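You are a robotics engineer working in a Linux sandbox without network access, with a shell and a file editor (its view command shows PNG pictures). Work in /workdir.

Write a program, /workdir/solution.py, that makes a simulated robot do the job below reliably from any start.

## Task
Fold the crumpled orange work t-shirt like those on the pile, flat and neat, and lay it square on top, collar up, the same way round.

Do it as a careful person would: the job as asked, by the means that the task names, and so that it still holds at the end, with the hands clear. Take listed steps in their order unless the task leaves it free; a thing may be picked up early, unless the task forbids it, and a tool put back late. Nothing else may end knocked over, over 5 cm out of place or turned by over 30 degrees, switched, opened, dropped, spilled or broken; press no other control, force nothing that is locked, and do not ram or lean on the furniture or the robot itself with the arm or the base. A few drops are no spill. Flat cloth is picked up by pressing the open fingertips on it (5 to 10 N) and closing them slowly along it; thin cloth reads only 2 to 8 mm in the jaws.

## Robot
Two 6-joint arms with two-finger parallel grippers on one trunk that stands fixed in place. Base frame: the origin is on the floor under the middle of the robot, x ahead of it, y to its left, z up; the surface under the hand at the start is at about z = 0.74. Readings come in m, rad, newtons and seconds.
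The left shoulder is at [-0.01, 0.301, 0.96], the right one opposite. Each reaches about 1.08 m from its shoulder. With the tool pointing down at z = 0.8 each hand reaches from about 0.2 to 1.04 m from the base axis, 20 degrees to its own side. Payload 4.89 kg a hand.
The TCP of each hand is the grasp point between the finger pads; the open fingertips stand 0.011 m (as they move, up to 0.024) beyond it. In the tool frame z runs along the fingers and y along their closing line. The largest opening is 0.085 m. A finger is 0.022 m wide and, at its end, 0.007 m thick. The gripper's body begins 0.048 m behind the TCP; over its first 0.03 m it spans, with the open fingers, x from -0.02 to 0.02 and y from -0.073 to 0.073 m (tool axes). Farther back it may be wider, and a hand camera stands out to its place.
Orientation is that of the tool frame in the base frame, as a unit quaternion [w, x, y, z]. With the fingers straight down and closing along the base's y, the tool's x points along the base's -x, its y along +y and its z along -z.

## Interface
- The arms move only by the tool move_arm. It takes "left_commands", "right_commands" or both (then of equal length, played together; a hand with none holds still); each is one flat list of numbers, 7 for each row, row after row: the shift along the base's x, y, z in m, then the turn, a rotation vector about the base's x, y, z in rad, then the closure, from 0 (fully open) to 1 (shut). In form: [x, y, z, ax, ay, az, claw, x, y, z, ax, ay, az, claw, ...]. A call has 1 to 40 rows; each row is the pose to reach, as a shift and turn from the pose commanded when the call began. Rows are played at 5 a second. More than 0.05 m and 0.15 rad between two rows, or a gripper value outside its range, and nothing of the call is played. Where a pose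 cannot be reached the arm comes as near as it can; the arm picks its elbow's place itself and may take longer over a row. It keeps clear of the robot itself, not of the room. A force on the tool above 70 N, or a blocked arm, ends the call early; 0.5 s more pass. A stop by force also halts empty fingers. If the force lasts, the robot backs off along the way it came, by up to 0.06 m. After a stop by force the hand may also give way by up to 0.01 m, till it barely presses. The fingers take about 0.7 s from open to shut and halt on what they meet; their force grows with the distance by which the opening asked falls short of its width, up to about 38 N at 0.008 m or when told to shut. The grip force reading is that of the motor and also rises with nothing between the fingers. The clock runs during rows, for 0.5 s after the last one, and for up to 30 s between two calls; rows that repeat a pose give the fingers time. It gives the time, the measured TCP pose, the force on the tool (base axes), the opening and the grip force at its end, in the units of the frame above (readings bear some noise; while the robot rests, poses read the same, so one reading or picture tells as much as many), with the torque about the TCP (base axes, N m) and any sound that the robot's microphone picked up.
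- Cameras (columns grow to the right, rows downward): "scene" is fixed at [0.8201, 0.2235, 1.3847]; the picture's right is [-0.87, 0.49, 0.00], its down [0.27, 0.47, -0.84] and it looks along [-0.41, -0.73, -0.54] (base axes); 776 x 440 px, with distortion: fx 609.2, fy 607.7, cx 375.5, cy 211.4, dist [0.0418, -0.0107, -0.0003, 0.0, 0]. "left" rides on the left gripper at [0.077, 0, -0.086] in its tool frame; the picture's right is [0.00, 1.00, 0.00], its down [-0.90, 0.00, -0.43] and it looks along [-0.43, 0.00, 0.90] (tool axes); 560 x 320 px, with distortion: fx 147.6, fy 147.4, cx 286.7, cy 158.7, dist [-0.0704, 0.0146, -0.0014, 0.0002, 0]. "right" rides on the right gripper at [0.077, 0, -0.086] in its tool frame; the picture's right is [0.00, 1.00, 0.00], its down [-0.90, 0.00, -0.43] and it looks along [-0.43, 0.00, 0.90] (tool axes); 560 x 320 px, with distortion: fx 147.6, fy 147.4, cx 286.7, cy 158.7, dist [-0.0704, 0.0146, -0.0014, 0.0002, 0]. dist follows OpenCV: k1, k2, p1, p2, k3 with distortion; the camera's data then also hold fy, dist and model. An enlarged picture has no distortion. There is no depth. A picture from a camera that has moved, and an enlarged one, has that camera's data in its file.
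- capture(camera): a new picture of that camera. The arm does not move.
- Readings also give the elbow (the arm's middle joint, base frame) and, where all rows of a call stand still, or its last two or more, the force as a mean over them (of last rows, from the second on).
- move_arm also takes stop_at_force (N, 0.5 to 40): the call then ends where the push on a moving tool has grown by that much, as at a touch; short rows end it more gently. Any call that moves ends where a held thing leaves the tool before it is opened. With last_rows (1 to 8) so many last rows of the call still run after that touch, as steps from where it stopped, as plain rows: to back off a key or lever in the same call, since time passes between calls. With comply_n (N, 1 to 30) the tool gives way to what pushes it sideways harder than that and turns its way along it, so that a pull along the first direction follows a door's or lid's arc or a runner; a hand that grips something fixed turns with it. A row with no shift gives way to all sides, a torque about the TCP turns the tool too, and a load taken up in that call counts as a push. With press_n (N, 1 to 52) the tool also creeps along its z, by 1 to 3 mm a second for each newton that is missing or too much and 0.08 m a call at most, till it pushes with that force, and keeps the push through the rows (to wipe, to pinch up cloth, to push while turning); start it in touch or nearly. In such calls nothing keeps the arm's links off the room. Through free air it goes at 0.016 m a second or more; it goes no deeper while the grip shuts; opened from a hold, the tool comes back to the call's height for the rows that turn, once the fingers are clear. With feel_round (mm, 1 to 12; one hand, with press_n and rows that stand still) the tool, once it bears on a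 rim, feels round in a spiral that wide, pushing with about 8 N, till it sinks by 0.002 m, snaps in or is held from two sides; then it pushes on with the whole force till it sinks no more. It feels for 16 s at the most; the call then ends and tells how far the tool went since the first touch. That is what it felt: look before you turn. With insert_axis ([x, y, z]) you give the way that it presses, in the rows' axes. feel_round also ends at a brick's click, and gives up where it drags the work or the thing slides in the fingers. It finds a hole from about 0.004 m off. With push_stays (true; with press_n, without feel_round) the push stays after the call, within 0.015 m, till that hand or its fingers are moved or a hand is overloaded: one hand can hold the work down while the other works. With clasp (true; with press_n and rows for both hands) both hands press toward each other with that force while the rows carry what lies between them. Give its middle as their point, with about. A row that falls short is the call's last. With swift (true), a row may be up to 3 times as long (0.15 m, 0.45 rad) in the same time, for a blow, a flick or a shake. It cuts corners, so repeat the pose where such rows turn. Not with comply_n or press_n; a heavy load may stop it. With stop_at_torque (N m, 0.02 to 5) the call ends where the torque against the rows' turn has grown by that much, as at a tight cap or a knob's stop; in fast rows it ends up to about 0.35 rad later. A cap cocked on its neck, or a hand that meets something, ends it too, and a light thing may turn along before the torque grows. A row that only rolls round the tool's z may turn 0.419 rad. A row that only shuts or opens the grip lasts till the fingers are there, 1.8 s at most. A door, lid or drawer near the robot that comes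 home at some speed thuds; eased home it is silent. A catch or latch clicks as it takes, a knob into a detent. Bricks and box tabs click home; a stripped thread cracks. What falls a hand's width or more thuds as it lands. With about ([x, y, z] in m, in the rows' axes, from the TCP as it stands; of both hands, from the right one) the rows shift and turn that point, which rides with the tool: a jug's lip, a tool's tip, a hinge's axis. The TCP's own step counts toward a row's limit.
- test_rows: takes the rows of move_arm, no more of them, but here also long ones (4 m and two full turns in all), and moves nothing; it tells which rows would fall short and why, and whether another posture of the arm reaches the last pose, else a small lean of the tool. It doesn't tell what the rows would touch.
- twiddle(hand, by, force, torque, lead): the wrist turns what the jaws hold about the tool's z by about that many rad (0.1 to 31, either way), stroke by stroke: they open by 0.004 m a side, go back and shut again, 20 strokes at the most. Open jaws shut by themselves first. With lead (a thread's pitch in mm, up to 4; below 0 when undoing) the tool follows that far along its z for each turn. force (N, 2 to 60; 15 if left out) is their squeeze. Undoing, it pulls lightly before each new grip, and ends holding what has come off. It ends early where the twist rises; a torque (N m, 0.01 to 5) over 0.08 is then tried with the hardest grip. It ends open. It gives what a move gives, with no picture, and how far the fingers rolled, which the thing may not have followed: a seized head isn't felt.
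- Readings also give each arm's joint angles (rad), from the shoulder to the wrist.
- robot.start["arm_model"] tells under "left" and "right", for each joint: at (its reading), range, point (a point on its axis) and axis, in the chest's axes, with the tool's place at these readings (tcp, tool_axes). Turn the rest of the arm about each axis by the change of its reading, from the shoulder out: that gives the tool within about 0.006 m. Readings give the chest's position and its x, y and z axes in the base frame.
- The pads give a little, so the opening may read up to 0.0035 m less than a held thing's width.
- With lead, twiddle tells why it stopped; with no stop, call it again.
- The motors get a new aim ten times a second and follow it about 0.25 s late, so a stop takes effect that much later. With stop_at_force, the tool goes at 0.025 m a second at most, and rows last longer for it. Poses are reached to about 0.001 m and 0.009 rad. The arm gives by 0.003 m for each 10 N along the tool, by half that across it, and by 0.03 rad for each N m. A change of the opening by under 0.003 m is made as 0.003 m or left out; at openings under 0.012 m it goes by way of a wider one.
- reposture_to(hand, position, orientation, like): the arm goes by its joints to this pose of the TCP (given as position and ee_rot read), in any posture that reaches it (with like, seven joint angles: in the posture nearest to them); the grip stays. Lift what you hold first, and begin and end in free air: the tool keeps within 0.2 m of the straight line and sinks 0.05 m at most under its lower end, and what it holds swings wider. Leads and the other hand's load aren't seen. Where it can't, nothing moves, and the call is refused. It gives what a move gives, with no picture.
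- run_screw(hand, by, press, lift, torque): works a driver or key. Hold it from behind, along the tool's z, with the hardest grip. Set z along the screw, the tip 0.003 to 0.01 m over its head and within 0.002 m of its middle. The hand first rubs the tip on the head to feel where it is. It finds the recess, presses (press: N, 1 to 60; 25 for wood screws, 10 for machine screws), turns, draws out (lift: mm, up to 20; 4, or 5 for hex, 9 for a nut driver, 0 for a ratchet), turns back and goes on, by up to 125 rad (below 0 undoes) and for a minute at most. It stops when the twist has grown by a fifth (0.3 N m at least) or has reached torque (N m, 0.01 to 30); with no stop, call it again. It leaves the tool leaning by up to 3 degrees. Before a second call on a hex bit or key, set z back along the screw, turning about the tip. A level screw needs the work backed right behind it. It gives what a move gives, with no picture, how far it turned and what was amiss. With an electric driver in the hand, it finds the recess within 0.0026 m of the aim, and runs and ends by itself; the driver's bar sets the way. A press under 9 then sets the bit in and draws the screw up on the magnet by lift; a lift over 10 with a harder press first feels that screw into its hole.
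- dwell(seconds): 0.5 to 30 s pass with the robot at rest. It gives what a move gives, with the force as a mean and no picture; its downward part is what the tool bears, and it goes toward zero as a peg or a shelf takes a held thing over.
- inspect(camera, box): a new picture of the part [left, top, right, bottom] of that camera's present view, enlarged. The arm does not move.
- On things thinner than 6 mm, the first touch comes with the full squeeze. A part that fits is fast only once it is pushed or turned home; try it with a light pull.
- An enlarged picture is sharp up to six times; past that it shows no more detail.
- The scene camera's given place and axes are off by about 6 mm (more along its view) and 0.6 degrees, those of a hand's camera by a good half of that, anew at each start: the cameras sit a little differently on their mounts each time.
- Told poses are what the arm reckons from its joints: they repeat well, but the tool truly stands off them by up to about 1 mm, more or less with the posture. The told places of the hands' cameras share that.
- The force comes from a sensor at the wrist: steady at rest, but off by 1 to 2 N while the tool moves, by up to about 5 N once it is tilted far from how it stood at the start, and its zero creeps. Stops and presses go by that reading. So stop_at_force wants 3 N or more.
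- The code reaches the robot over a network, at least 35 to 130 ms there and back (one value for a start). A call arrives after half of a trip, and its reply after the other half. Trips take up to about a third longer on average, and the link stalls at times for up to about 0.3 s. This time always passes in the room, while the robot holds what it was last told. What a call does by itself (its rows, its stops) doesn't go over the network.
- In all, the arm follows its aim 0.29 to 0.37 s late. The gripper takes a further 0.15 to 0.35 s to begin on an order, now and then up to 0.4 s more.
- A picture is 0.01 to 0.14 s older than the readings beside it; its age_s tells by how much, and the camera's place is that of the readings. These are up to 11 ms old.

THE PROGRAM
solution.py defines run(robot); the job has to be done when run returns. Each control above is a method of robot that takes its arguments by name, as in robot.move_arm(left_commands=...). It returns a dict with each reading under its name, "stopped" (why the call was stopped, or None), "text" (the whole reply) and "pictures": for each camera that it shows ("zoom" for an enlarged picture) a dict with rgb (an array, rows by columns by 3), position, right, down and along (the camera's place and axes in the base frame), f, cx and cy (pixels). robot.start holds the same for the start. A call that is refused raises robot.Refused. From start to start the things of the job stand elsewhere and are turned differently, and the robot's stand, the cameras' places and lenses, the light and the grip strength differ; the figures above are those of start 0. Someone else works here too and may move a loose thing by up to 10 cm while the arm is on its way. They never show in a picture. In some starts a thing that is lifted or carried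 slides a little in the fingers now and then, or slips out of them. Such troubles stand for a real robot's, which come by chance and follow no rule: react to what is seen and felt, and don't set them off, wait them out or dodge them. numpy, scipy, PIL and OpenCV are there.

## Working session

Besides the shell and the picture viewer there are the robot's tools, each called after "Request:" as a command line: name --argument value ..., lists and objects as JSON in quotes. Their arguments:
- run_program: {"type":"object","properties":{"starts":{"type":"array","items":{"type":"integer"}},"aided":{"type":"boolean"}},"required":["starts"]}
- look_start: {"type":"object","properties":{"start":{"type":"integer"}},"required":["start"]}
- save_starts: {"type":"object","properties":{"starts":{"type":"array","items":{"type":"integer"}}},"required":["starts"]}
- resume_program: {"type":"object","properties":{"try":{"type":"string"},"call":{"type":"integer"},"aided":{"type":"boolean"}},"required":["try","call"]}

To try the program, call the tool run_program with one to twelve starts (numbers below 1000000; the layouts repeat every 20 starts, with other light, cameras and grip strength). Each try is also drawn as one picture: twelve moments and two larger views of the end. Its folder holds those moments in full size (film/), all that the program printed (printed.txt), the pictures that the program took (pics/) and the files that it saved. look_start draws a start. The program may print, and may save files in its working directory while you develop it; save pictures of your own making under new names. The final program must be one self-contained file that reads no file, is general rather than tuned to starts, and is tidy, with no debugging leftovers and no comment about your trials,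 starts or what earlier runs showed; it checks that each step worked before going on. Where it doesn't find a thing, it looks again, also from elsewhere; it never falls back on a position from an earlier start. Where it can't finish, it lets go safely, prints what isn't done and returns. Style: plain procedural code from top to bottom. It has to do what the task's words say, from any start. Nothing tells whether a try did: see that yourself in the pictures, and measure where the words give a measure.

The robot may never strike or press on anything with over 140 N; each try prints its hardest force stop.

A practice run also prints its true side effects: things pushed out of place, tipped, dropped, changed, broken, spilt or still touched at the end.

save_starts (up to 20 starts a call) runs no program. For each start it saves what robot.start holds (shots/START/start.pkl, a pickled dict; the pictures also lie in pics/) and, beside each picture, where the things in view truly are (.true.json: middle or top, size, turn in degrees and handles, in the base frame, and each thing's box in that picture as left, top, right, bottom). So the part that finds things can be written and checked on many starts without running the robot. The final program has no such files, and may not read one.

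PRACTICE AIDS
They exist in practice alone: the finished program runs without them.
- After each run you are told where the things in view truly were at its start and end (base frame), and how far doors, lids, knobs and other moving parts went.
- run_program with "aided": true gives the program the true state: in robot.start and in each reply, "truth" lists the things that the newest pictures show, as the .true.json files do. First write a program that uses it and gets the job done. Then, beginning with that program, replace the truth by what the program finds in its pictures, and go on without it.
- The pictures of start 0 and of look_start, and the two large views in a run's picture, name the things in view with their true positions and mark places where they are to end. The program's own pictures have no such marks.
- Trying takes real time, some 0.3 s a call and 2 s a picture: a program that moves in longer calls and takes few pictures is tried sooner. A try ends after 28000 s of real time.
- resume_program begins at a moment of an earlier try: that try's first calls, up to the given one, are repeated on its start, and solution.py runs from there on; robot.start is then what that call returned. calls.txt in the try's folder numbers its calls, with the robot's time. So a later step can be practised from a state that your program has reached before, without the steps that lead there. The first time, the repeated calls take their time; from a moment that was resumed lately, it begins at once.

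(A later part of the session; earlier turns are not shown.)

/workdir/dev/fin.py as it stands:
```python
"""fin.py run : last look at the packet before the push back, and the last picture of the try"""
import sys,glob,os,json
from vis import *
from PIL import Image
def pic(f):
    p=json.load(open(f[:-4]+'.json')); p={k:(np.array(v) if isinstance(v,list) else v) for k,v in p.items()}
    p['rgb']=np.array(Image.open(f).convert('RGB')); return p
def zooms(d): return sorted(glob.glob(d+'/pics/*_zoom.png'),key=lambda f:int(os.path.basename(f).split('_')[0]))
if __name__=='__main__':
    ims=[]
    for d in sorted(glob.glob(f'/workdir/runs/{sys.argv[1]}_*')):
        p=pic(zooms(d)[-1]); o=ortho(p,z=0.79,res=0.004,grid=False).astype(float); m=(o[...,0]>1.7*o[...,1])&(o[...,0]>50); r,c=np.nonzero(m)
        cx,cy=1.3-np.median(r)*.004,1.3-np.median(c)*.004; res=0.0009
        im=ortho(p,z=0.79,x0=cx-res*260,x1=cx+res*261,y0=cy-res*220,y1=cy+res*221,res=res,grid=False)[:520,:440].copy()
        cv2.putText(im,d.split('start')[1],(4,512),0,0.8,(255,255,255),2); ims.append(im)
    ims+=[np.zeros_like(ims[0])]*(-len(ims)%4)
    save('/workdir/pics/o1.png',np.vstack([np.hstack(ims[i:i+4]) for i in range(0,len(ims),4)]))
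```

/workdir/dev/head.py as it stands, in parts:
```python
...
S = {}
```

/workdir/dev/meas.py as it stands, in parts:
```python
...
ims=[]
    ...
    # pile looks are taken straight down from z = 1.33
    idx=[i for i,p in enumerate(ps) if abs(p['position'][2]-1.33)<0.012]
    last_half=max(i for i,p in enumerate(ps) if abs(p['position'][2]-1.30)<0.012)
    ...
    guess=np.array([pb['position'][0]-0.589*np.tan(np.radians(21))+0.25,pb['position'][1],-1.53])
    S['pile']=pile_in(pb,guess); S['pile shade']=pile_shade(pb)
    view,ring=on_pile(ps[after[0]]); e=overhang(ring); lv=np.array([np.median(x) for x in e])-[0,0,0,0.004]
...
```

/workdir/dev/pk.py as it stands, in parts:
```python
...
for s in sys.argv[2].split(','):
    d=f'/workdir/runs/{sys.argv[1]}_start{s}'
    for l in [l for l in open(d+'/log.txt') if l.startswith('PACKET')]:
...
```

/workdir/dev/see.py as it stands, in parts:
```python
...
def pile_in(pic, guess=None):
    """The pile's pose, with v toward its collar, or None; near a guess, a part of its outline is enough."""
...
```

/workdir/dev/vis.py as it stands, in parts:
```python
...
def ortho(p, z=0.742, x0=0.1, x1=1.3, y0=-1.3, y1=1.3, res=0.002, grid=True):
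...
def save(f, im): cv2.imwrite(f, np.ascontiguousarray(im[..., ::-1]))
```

View /workdir/pics/o1.png

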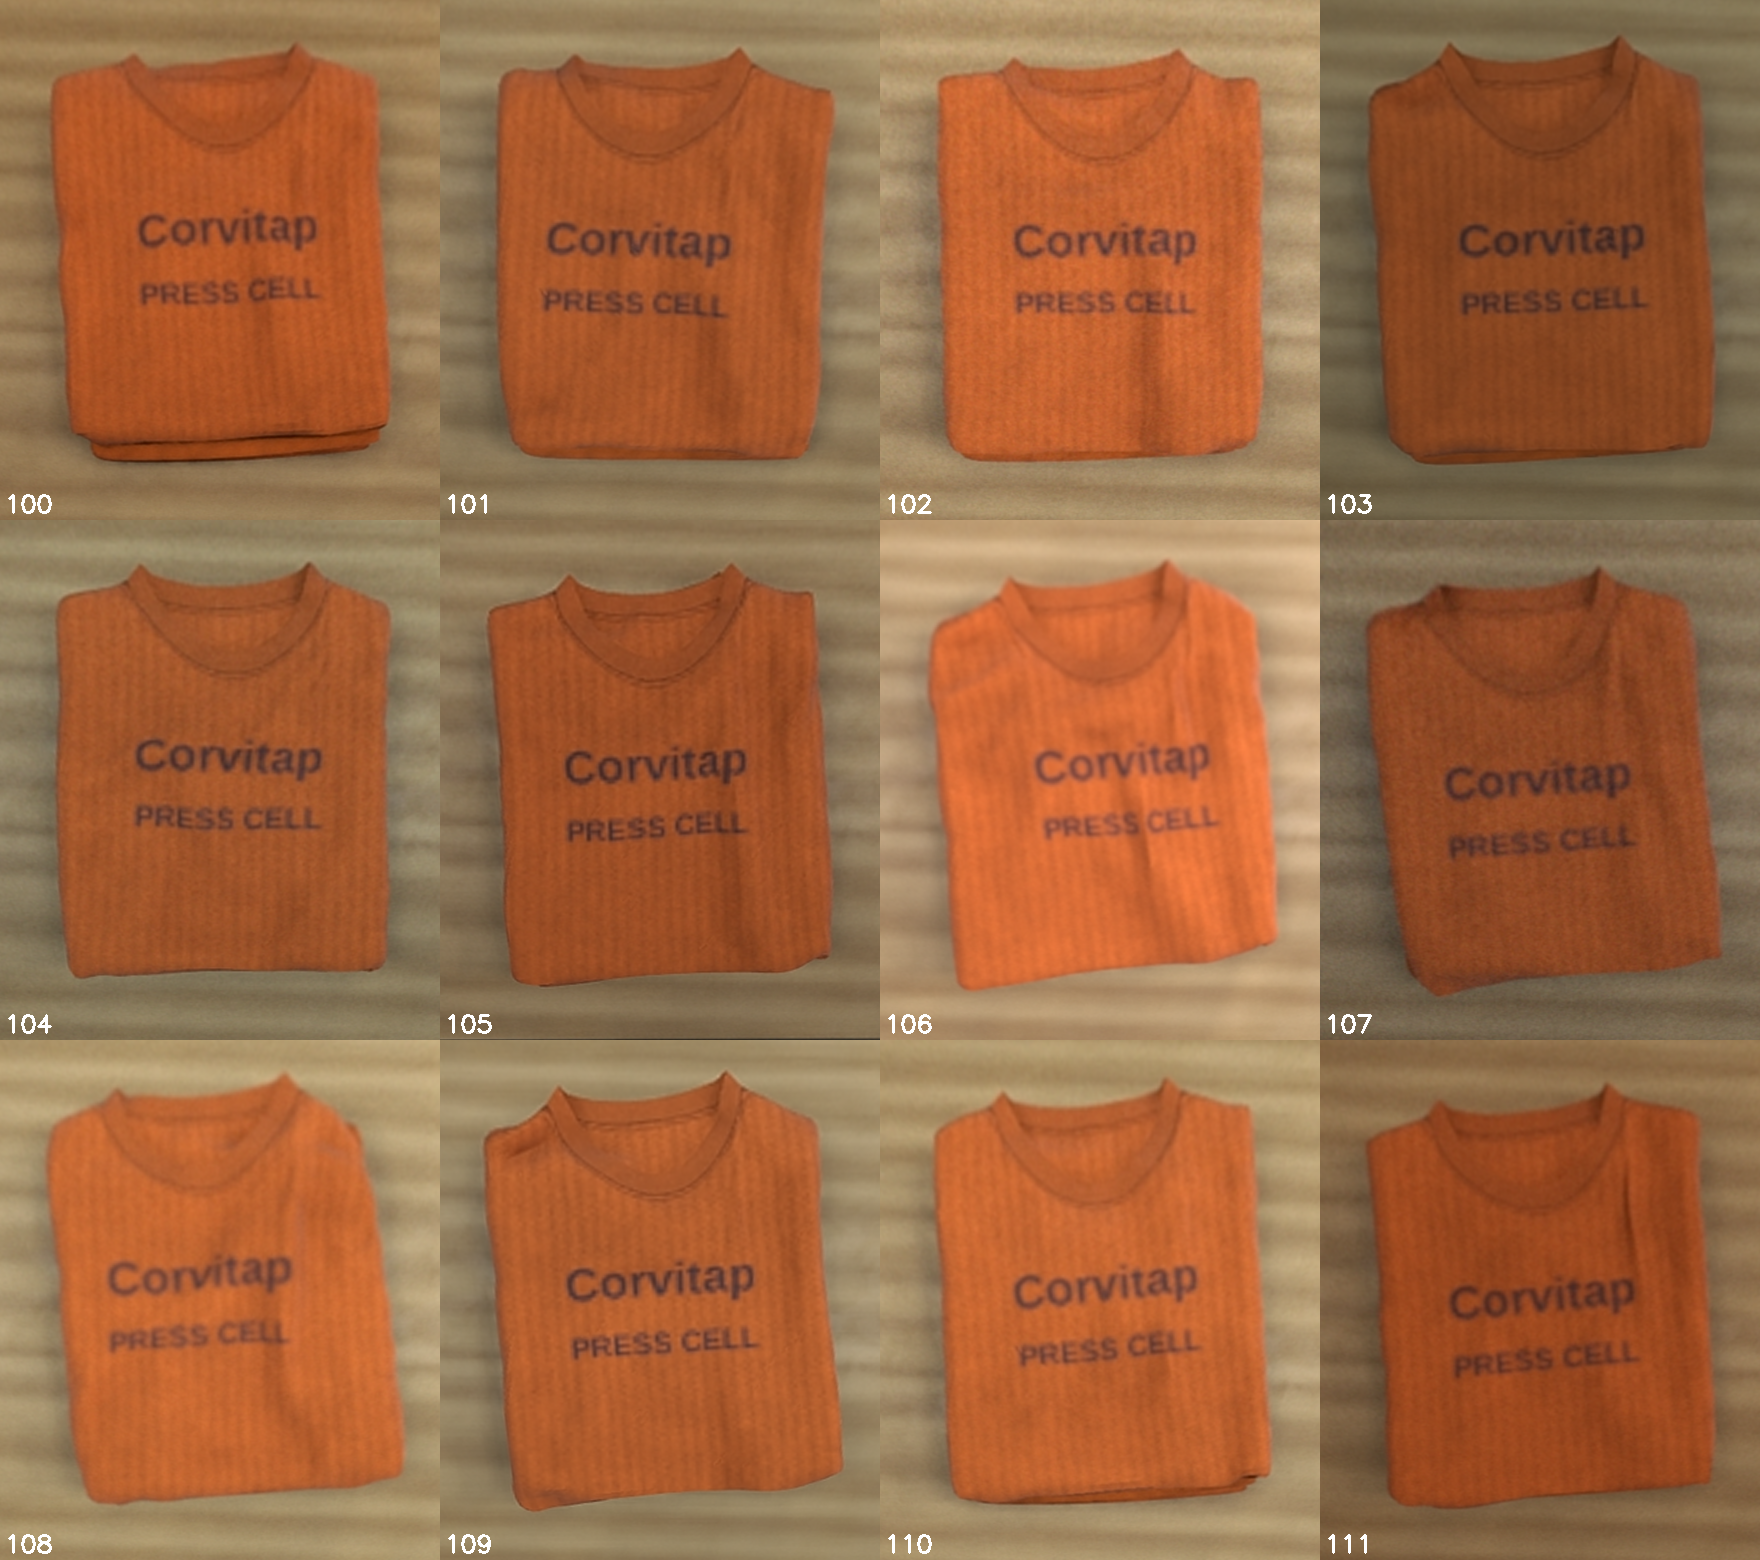

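View /workdir/runs/023_start100/film.png

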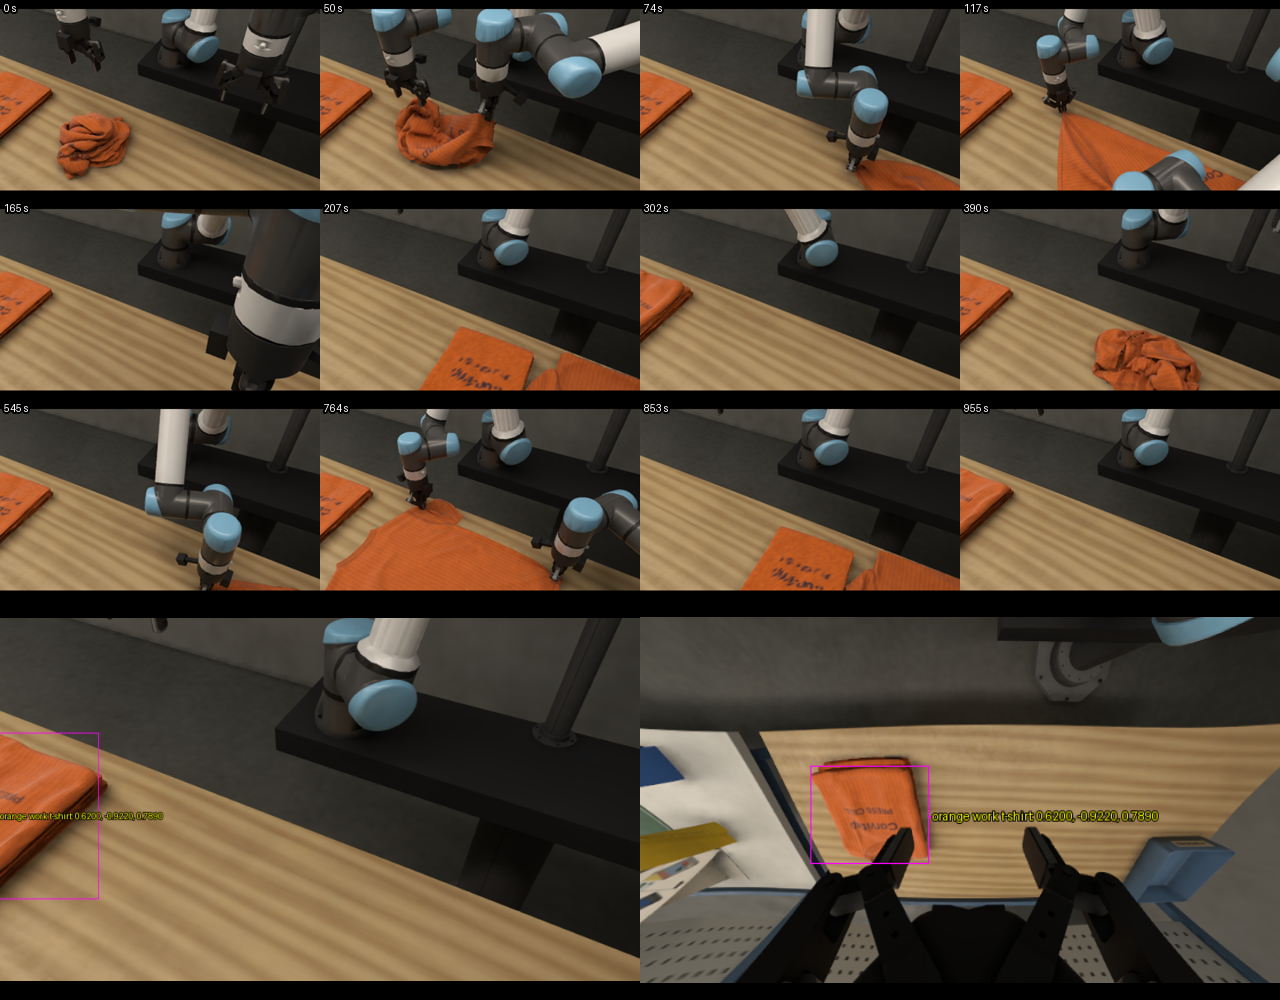

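```bash
cd /workdir/dev; python3 - <<'EOF'
s=open('meas.py').read()
s=s.replace("S['pile']=pile_in(pb,guess);","S['pile']=next(q for q in (pile_in(pb,guess+[dx,dy,0]) for dx in (0,.05,.1,-.05,.15) for dy in (0,.05,.1,-.05)) if q is not None); S['pile']=pile_in(pb,S['pile']);")
open('meas.py','w').write(s)
EOF
python3 meas.py 023 | tail -2; cp ../pics/o1.png ../pics/o2.png; cat > hist.py <<'EOF'
"""hist.py run starts : every enlarged look of a try"""
import sys
from fin import *
rows=[]
for s in sys.argv[2].split(','):
    d=f'/workdir/runs/{sys.argv[1]}_start{s}'; ims=[]
    calls=[l.split() for l in open(d+'/calls.txt')]; times=[c[1] for c in calls if len(c)>3 and c[3]=='inspect']
    for f,t in zip(zooms(d),times):
        p=pic(f); h,w=p['rgb'].shape[:2]; ray=p['along']+p['right']*(w/2-p['cx'])/p['f']+p['down']*(h/2-p['cy'])/p['f']
        c=p["position"]+ray*(0.745-p["position"][2])/ray[2]; cy=c[1]; cx=0.62
        im=ortho(p,x0=cx-0.42,x1=cx+0.45,y0=cy-0.47,y1=cy+0.47,res=0.0045,grid=False)[:190,:205].copy()
        cv2.putText(im,f"{s}:{os.path.basename(f)[:3]} t{float(t):.0f}",(3,186),0,0.45,(255,255,255)); ims.append(im)
    ims+=[np.zeros((190,205,3),np.uint8)]*(-len(ims)%9)
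    rows+=[np.hstack(ims[i:i+9]) for i in range(0,len(ims),9)]
save('/workdir/pics/o1.png',np.vstack(rows))
EOF
python3 hist.py 023 100,102,110
```

```text
110 pile [ 0.766 -0.072 -1.502] edges L,R,fold,collar [1, 1, -14, 11] size [2, -3] far [2, 3, -6, 0] min [-1, -1, -16, 11] stick 8 collar [-5, 150] creases [0.1 0. ] looks after 2
111 pile [ 0.565 -0.268 -1.519] edges L,R,fold,collar [12, -1, -7, 4] size [10, -3] far [12, 4, -3, -8] min [7, -5, -8, 2] stick 5 collar [-6, 150] creases [1.7 2.3] looks after 2
```

View /workdir/pics/o2.png

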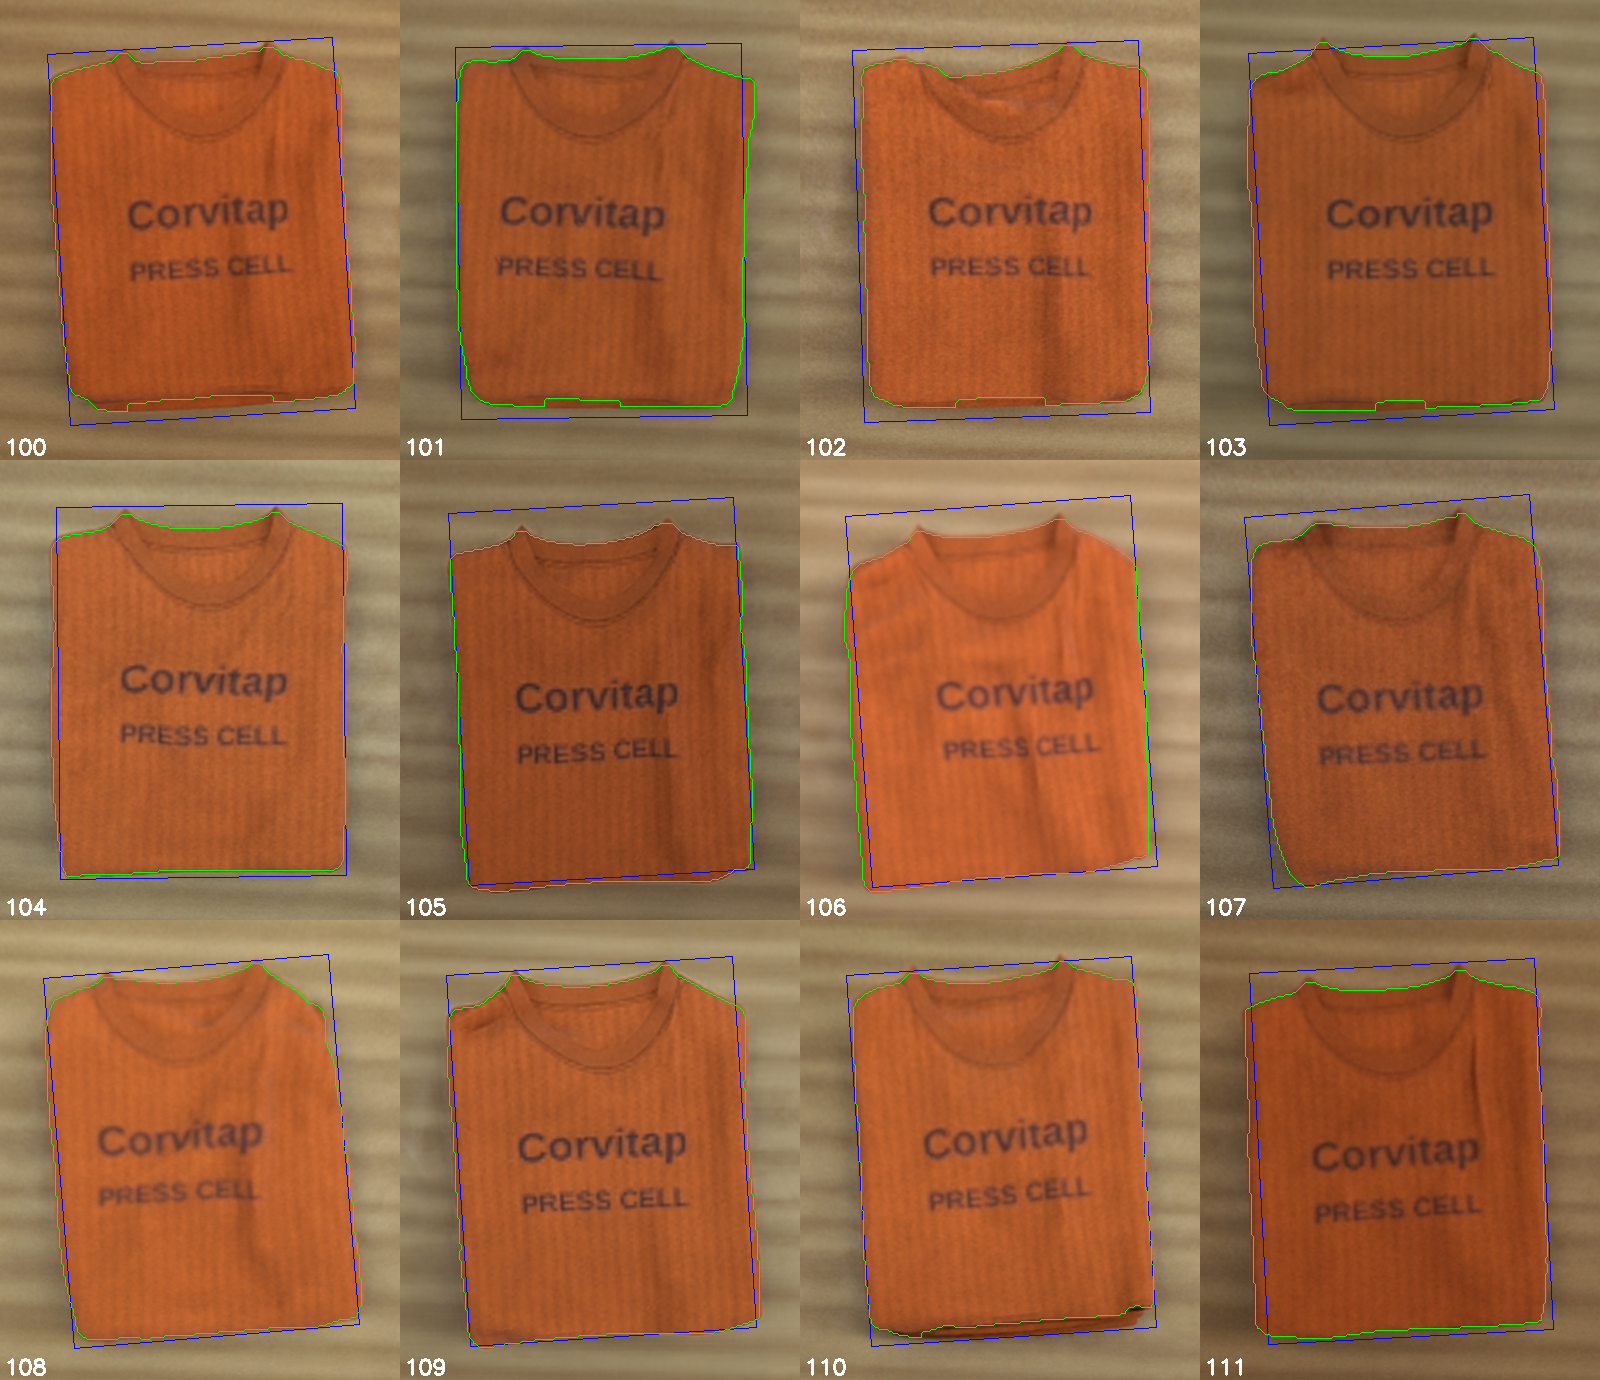

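View /workdir/pics/o1.png

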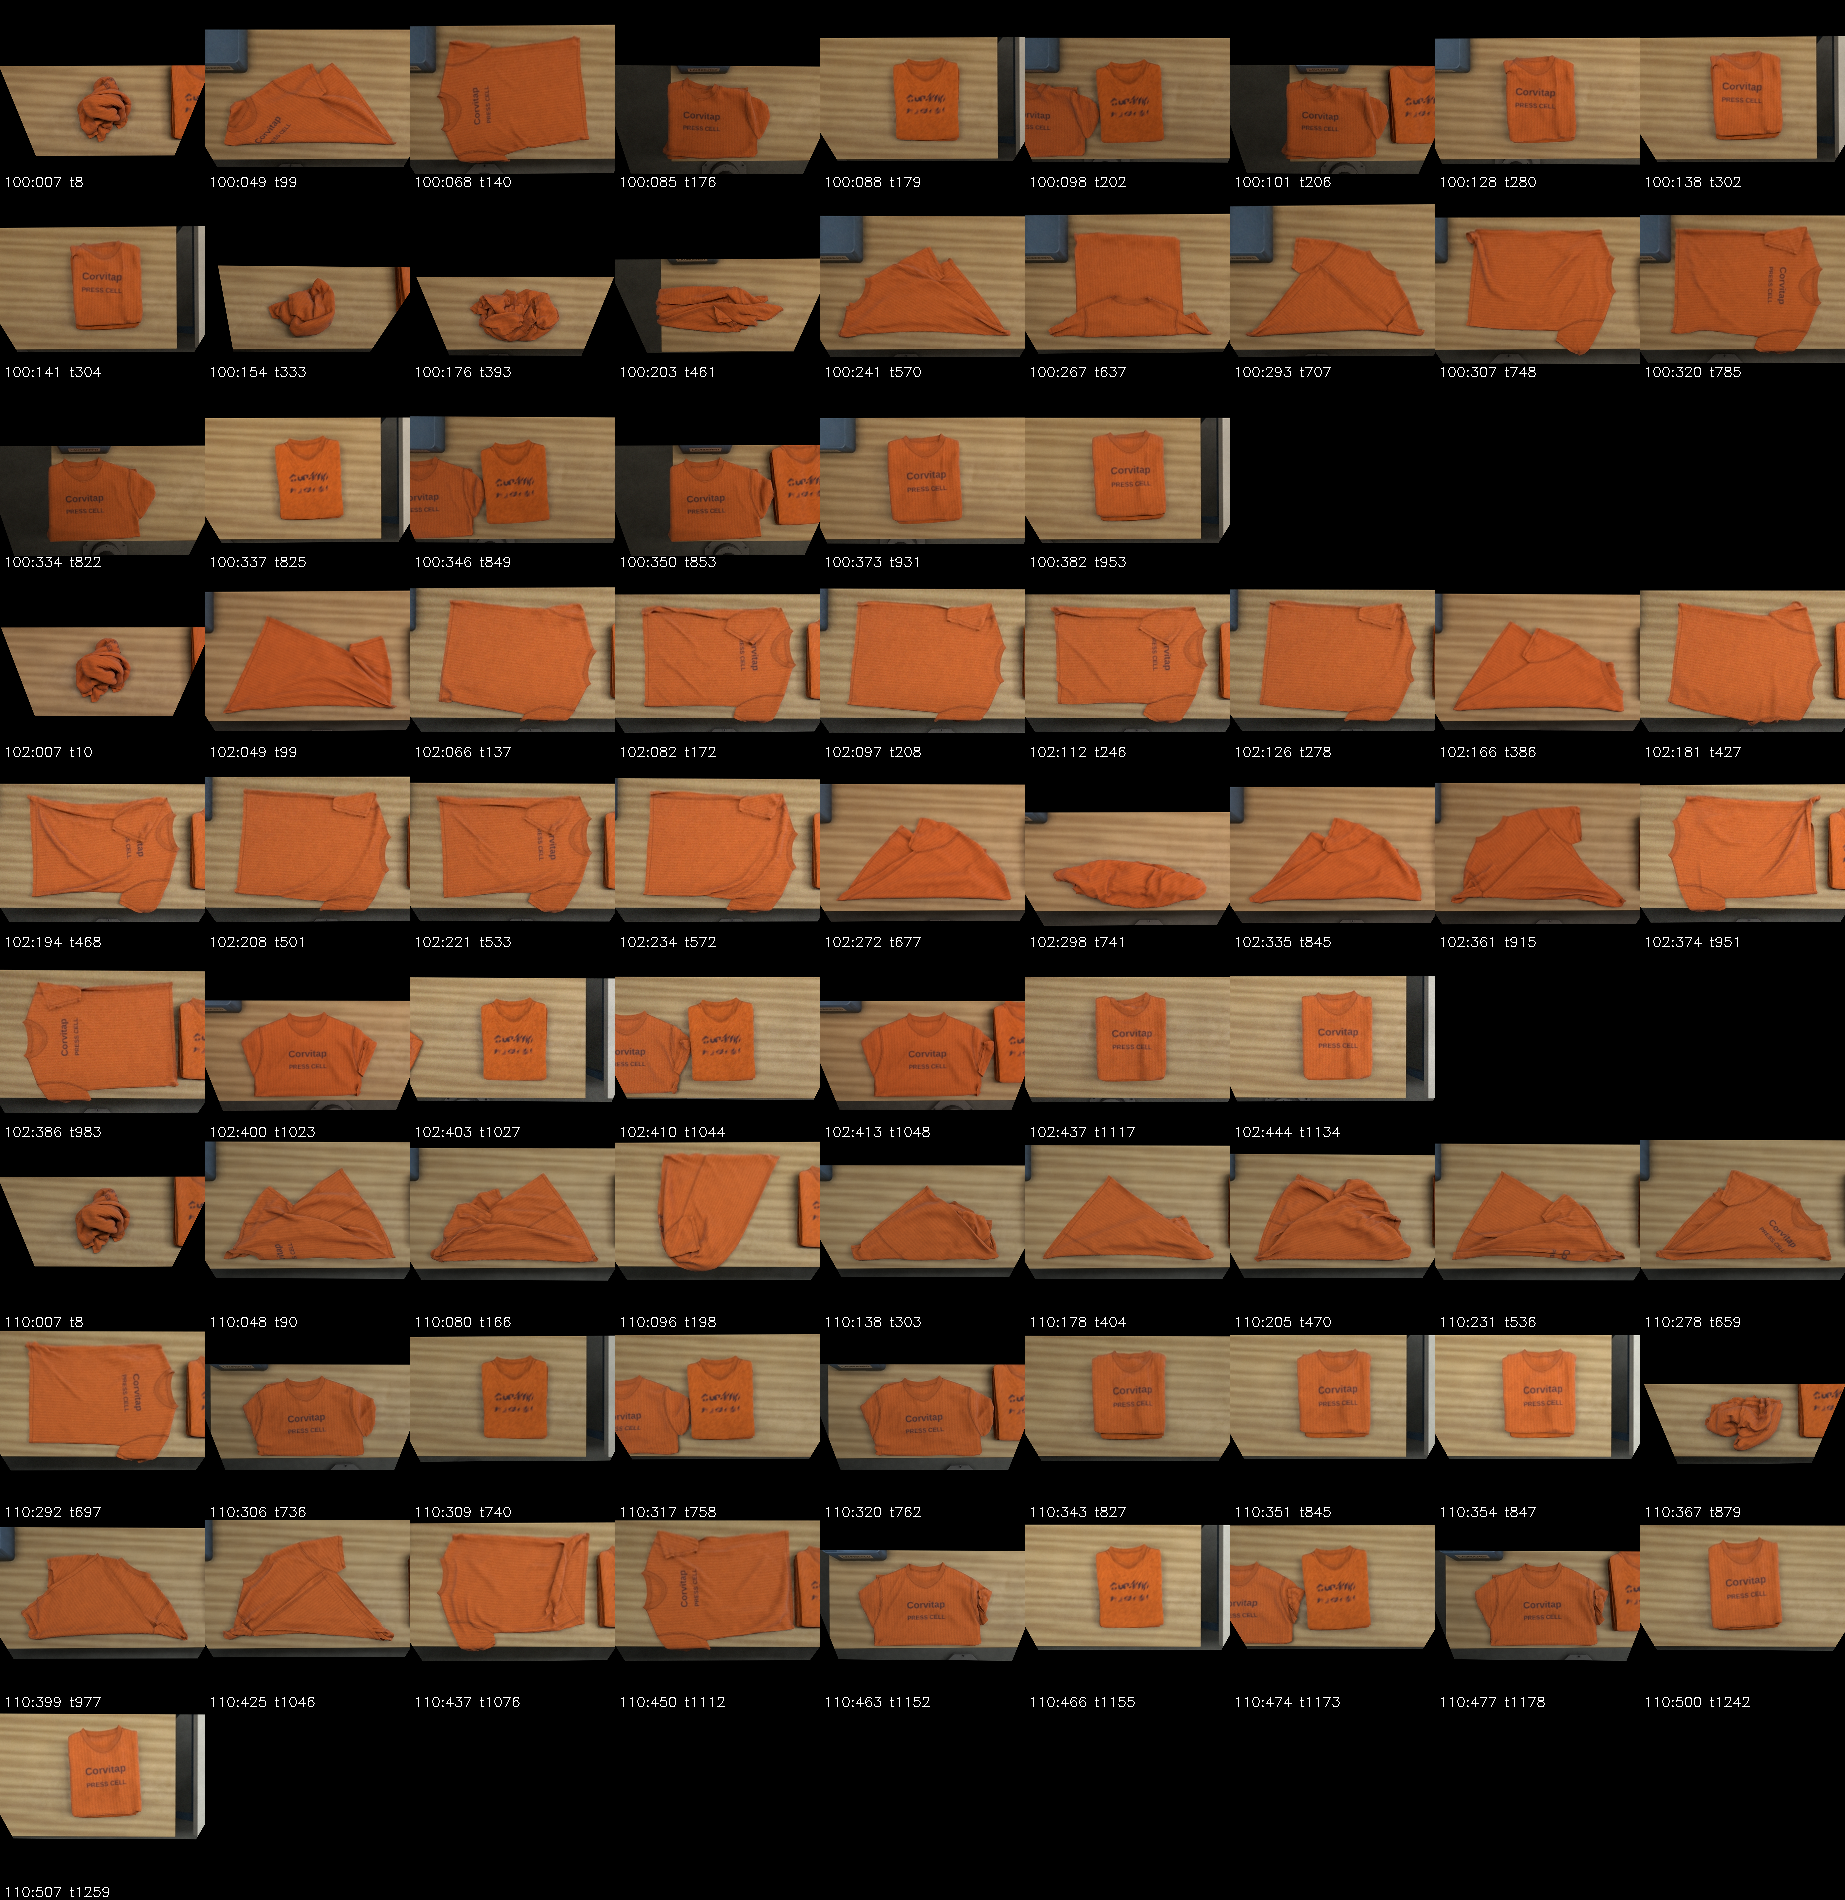

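```bash
cd /workdir/dev; python3 hist.py 023 105,108,104,106; cp ../pics/o1.png ../pics/o2.png; python3 hist.py 023 101,103,107,109,111; head -30 ../runs/023_start100/calls.txt; ls ../runs/023_start100 ../runs/023_start100/pics | head -30
```

```text
1 1.1 s dwell
2 5.2 s move_arm
3 5.2 s capture
4 7.3 s move_arm
5 7.4 s capture
6 7.8 s inspect
7 16.9 s move_arm
8 21.6 s move_arm
9 26.1 s move_arm
10 30.0 s move_arm
11 30.1 s capture
12 30.4 s test_rows
13 34.5 s move_arm
14 36.4 s move_arm
15 44.0 s move_arm
16 46.2 s move_arm
17 47.7 s move_arm
18 49.6 s move_arm
19 54.7 s move_arm
20 59.4 s move_arm
21 62.4 s move_arm
22 62.5 s capture
23 62.8 s test_rows
24 66.9 s move_arm
25 68.8 s move_arm
26 73.9 s move_arm
27 75.3 s move_arm
28 76.8 s move_arm
29 81.0 s move_arm
30 85.3 s move_arm
../runs/023_start100:
calls.txt
film
film.png
pics
printed.txt
solution.py

../runs/023_start100/pics:
000_left.json
000_left.png
000_right.json
000_right.png
000_scene.json
000_scene.png
004_right.json
004_right.png
006_right.json
006_right.png
007_zoom.json
007_zoom.png
014_left.json
014_left.png
030_right.json
030_right.png
048_right.json
048_right.png
049_zoom.json
049_zoom.png
067_right.json
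```

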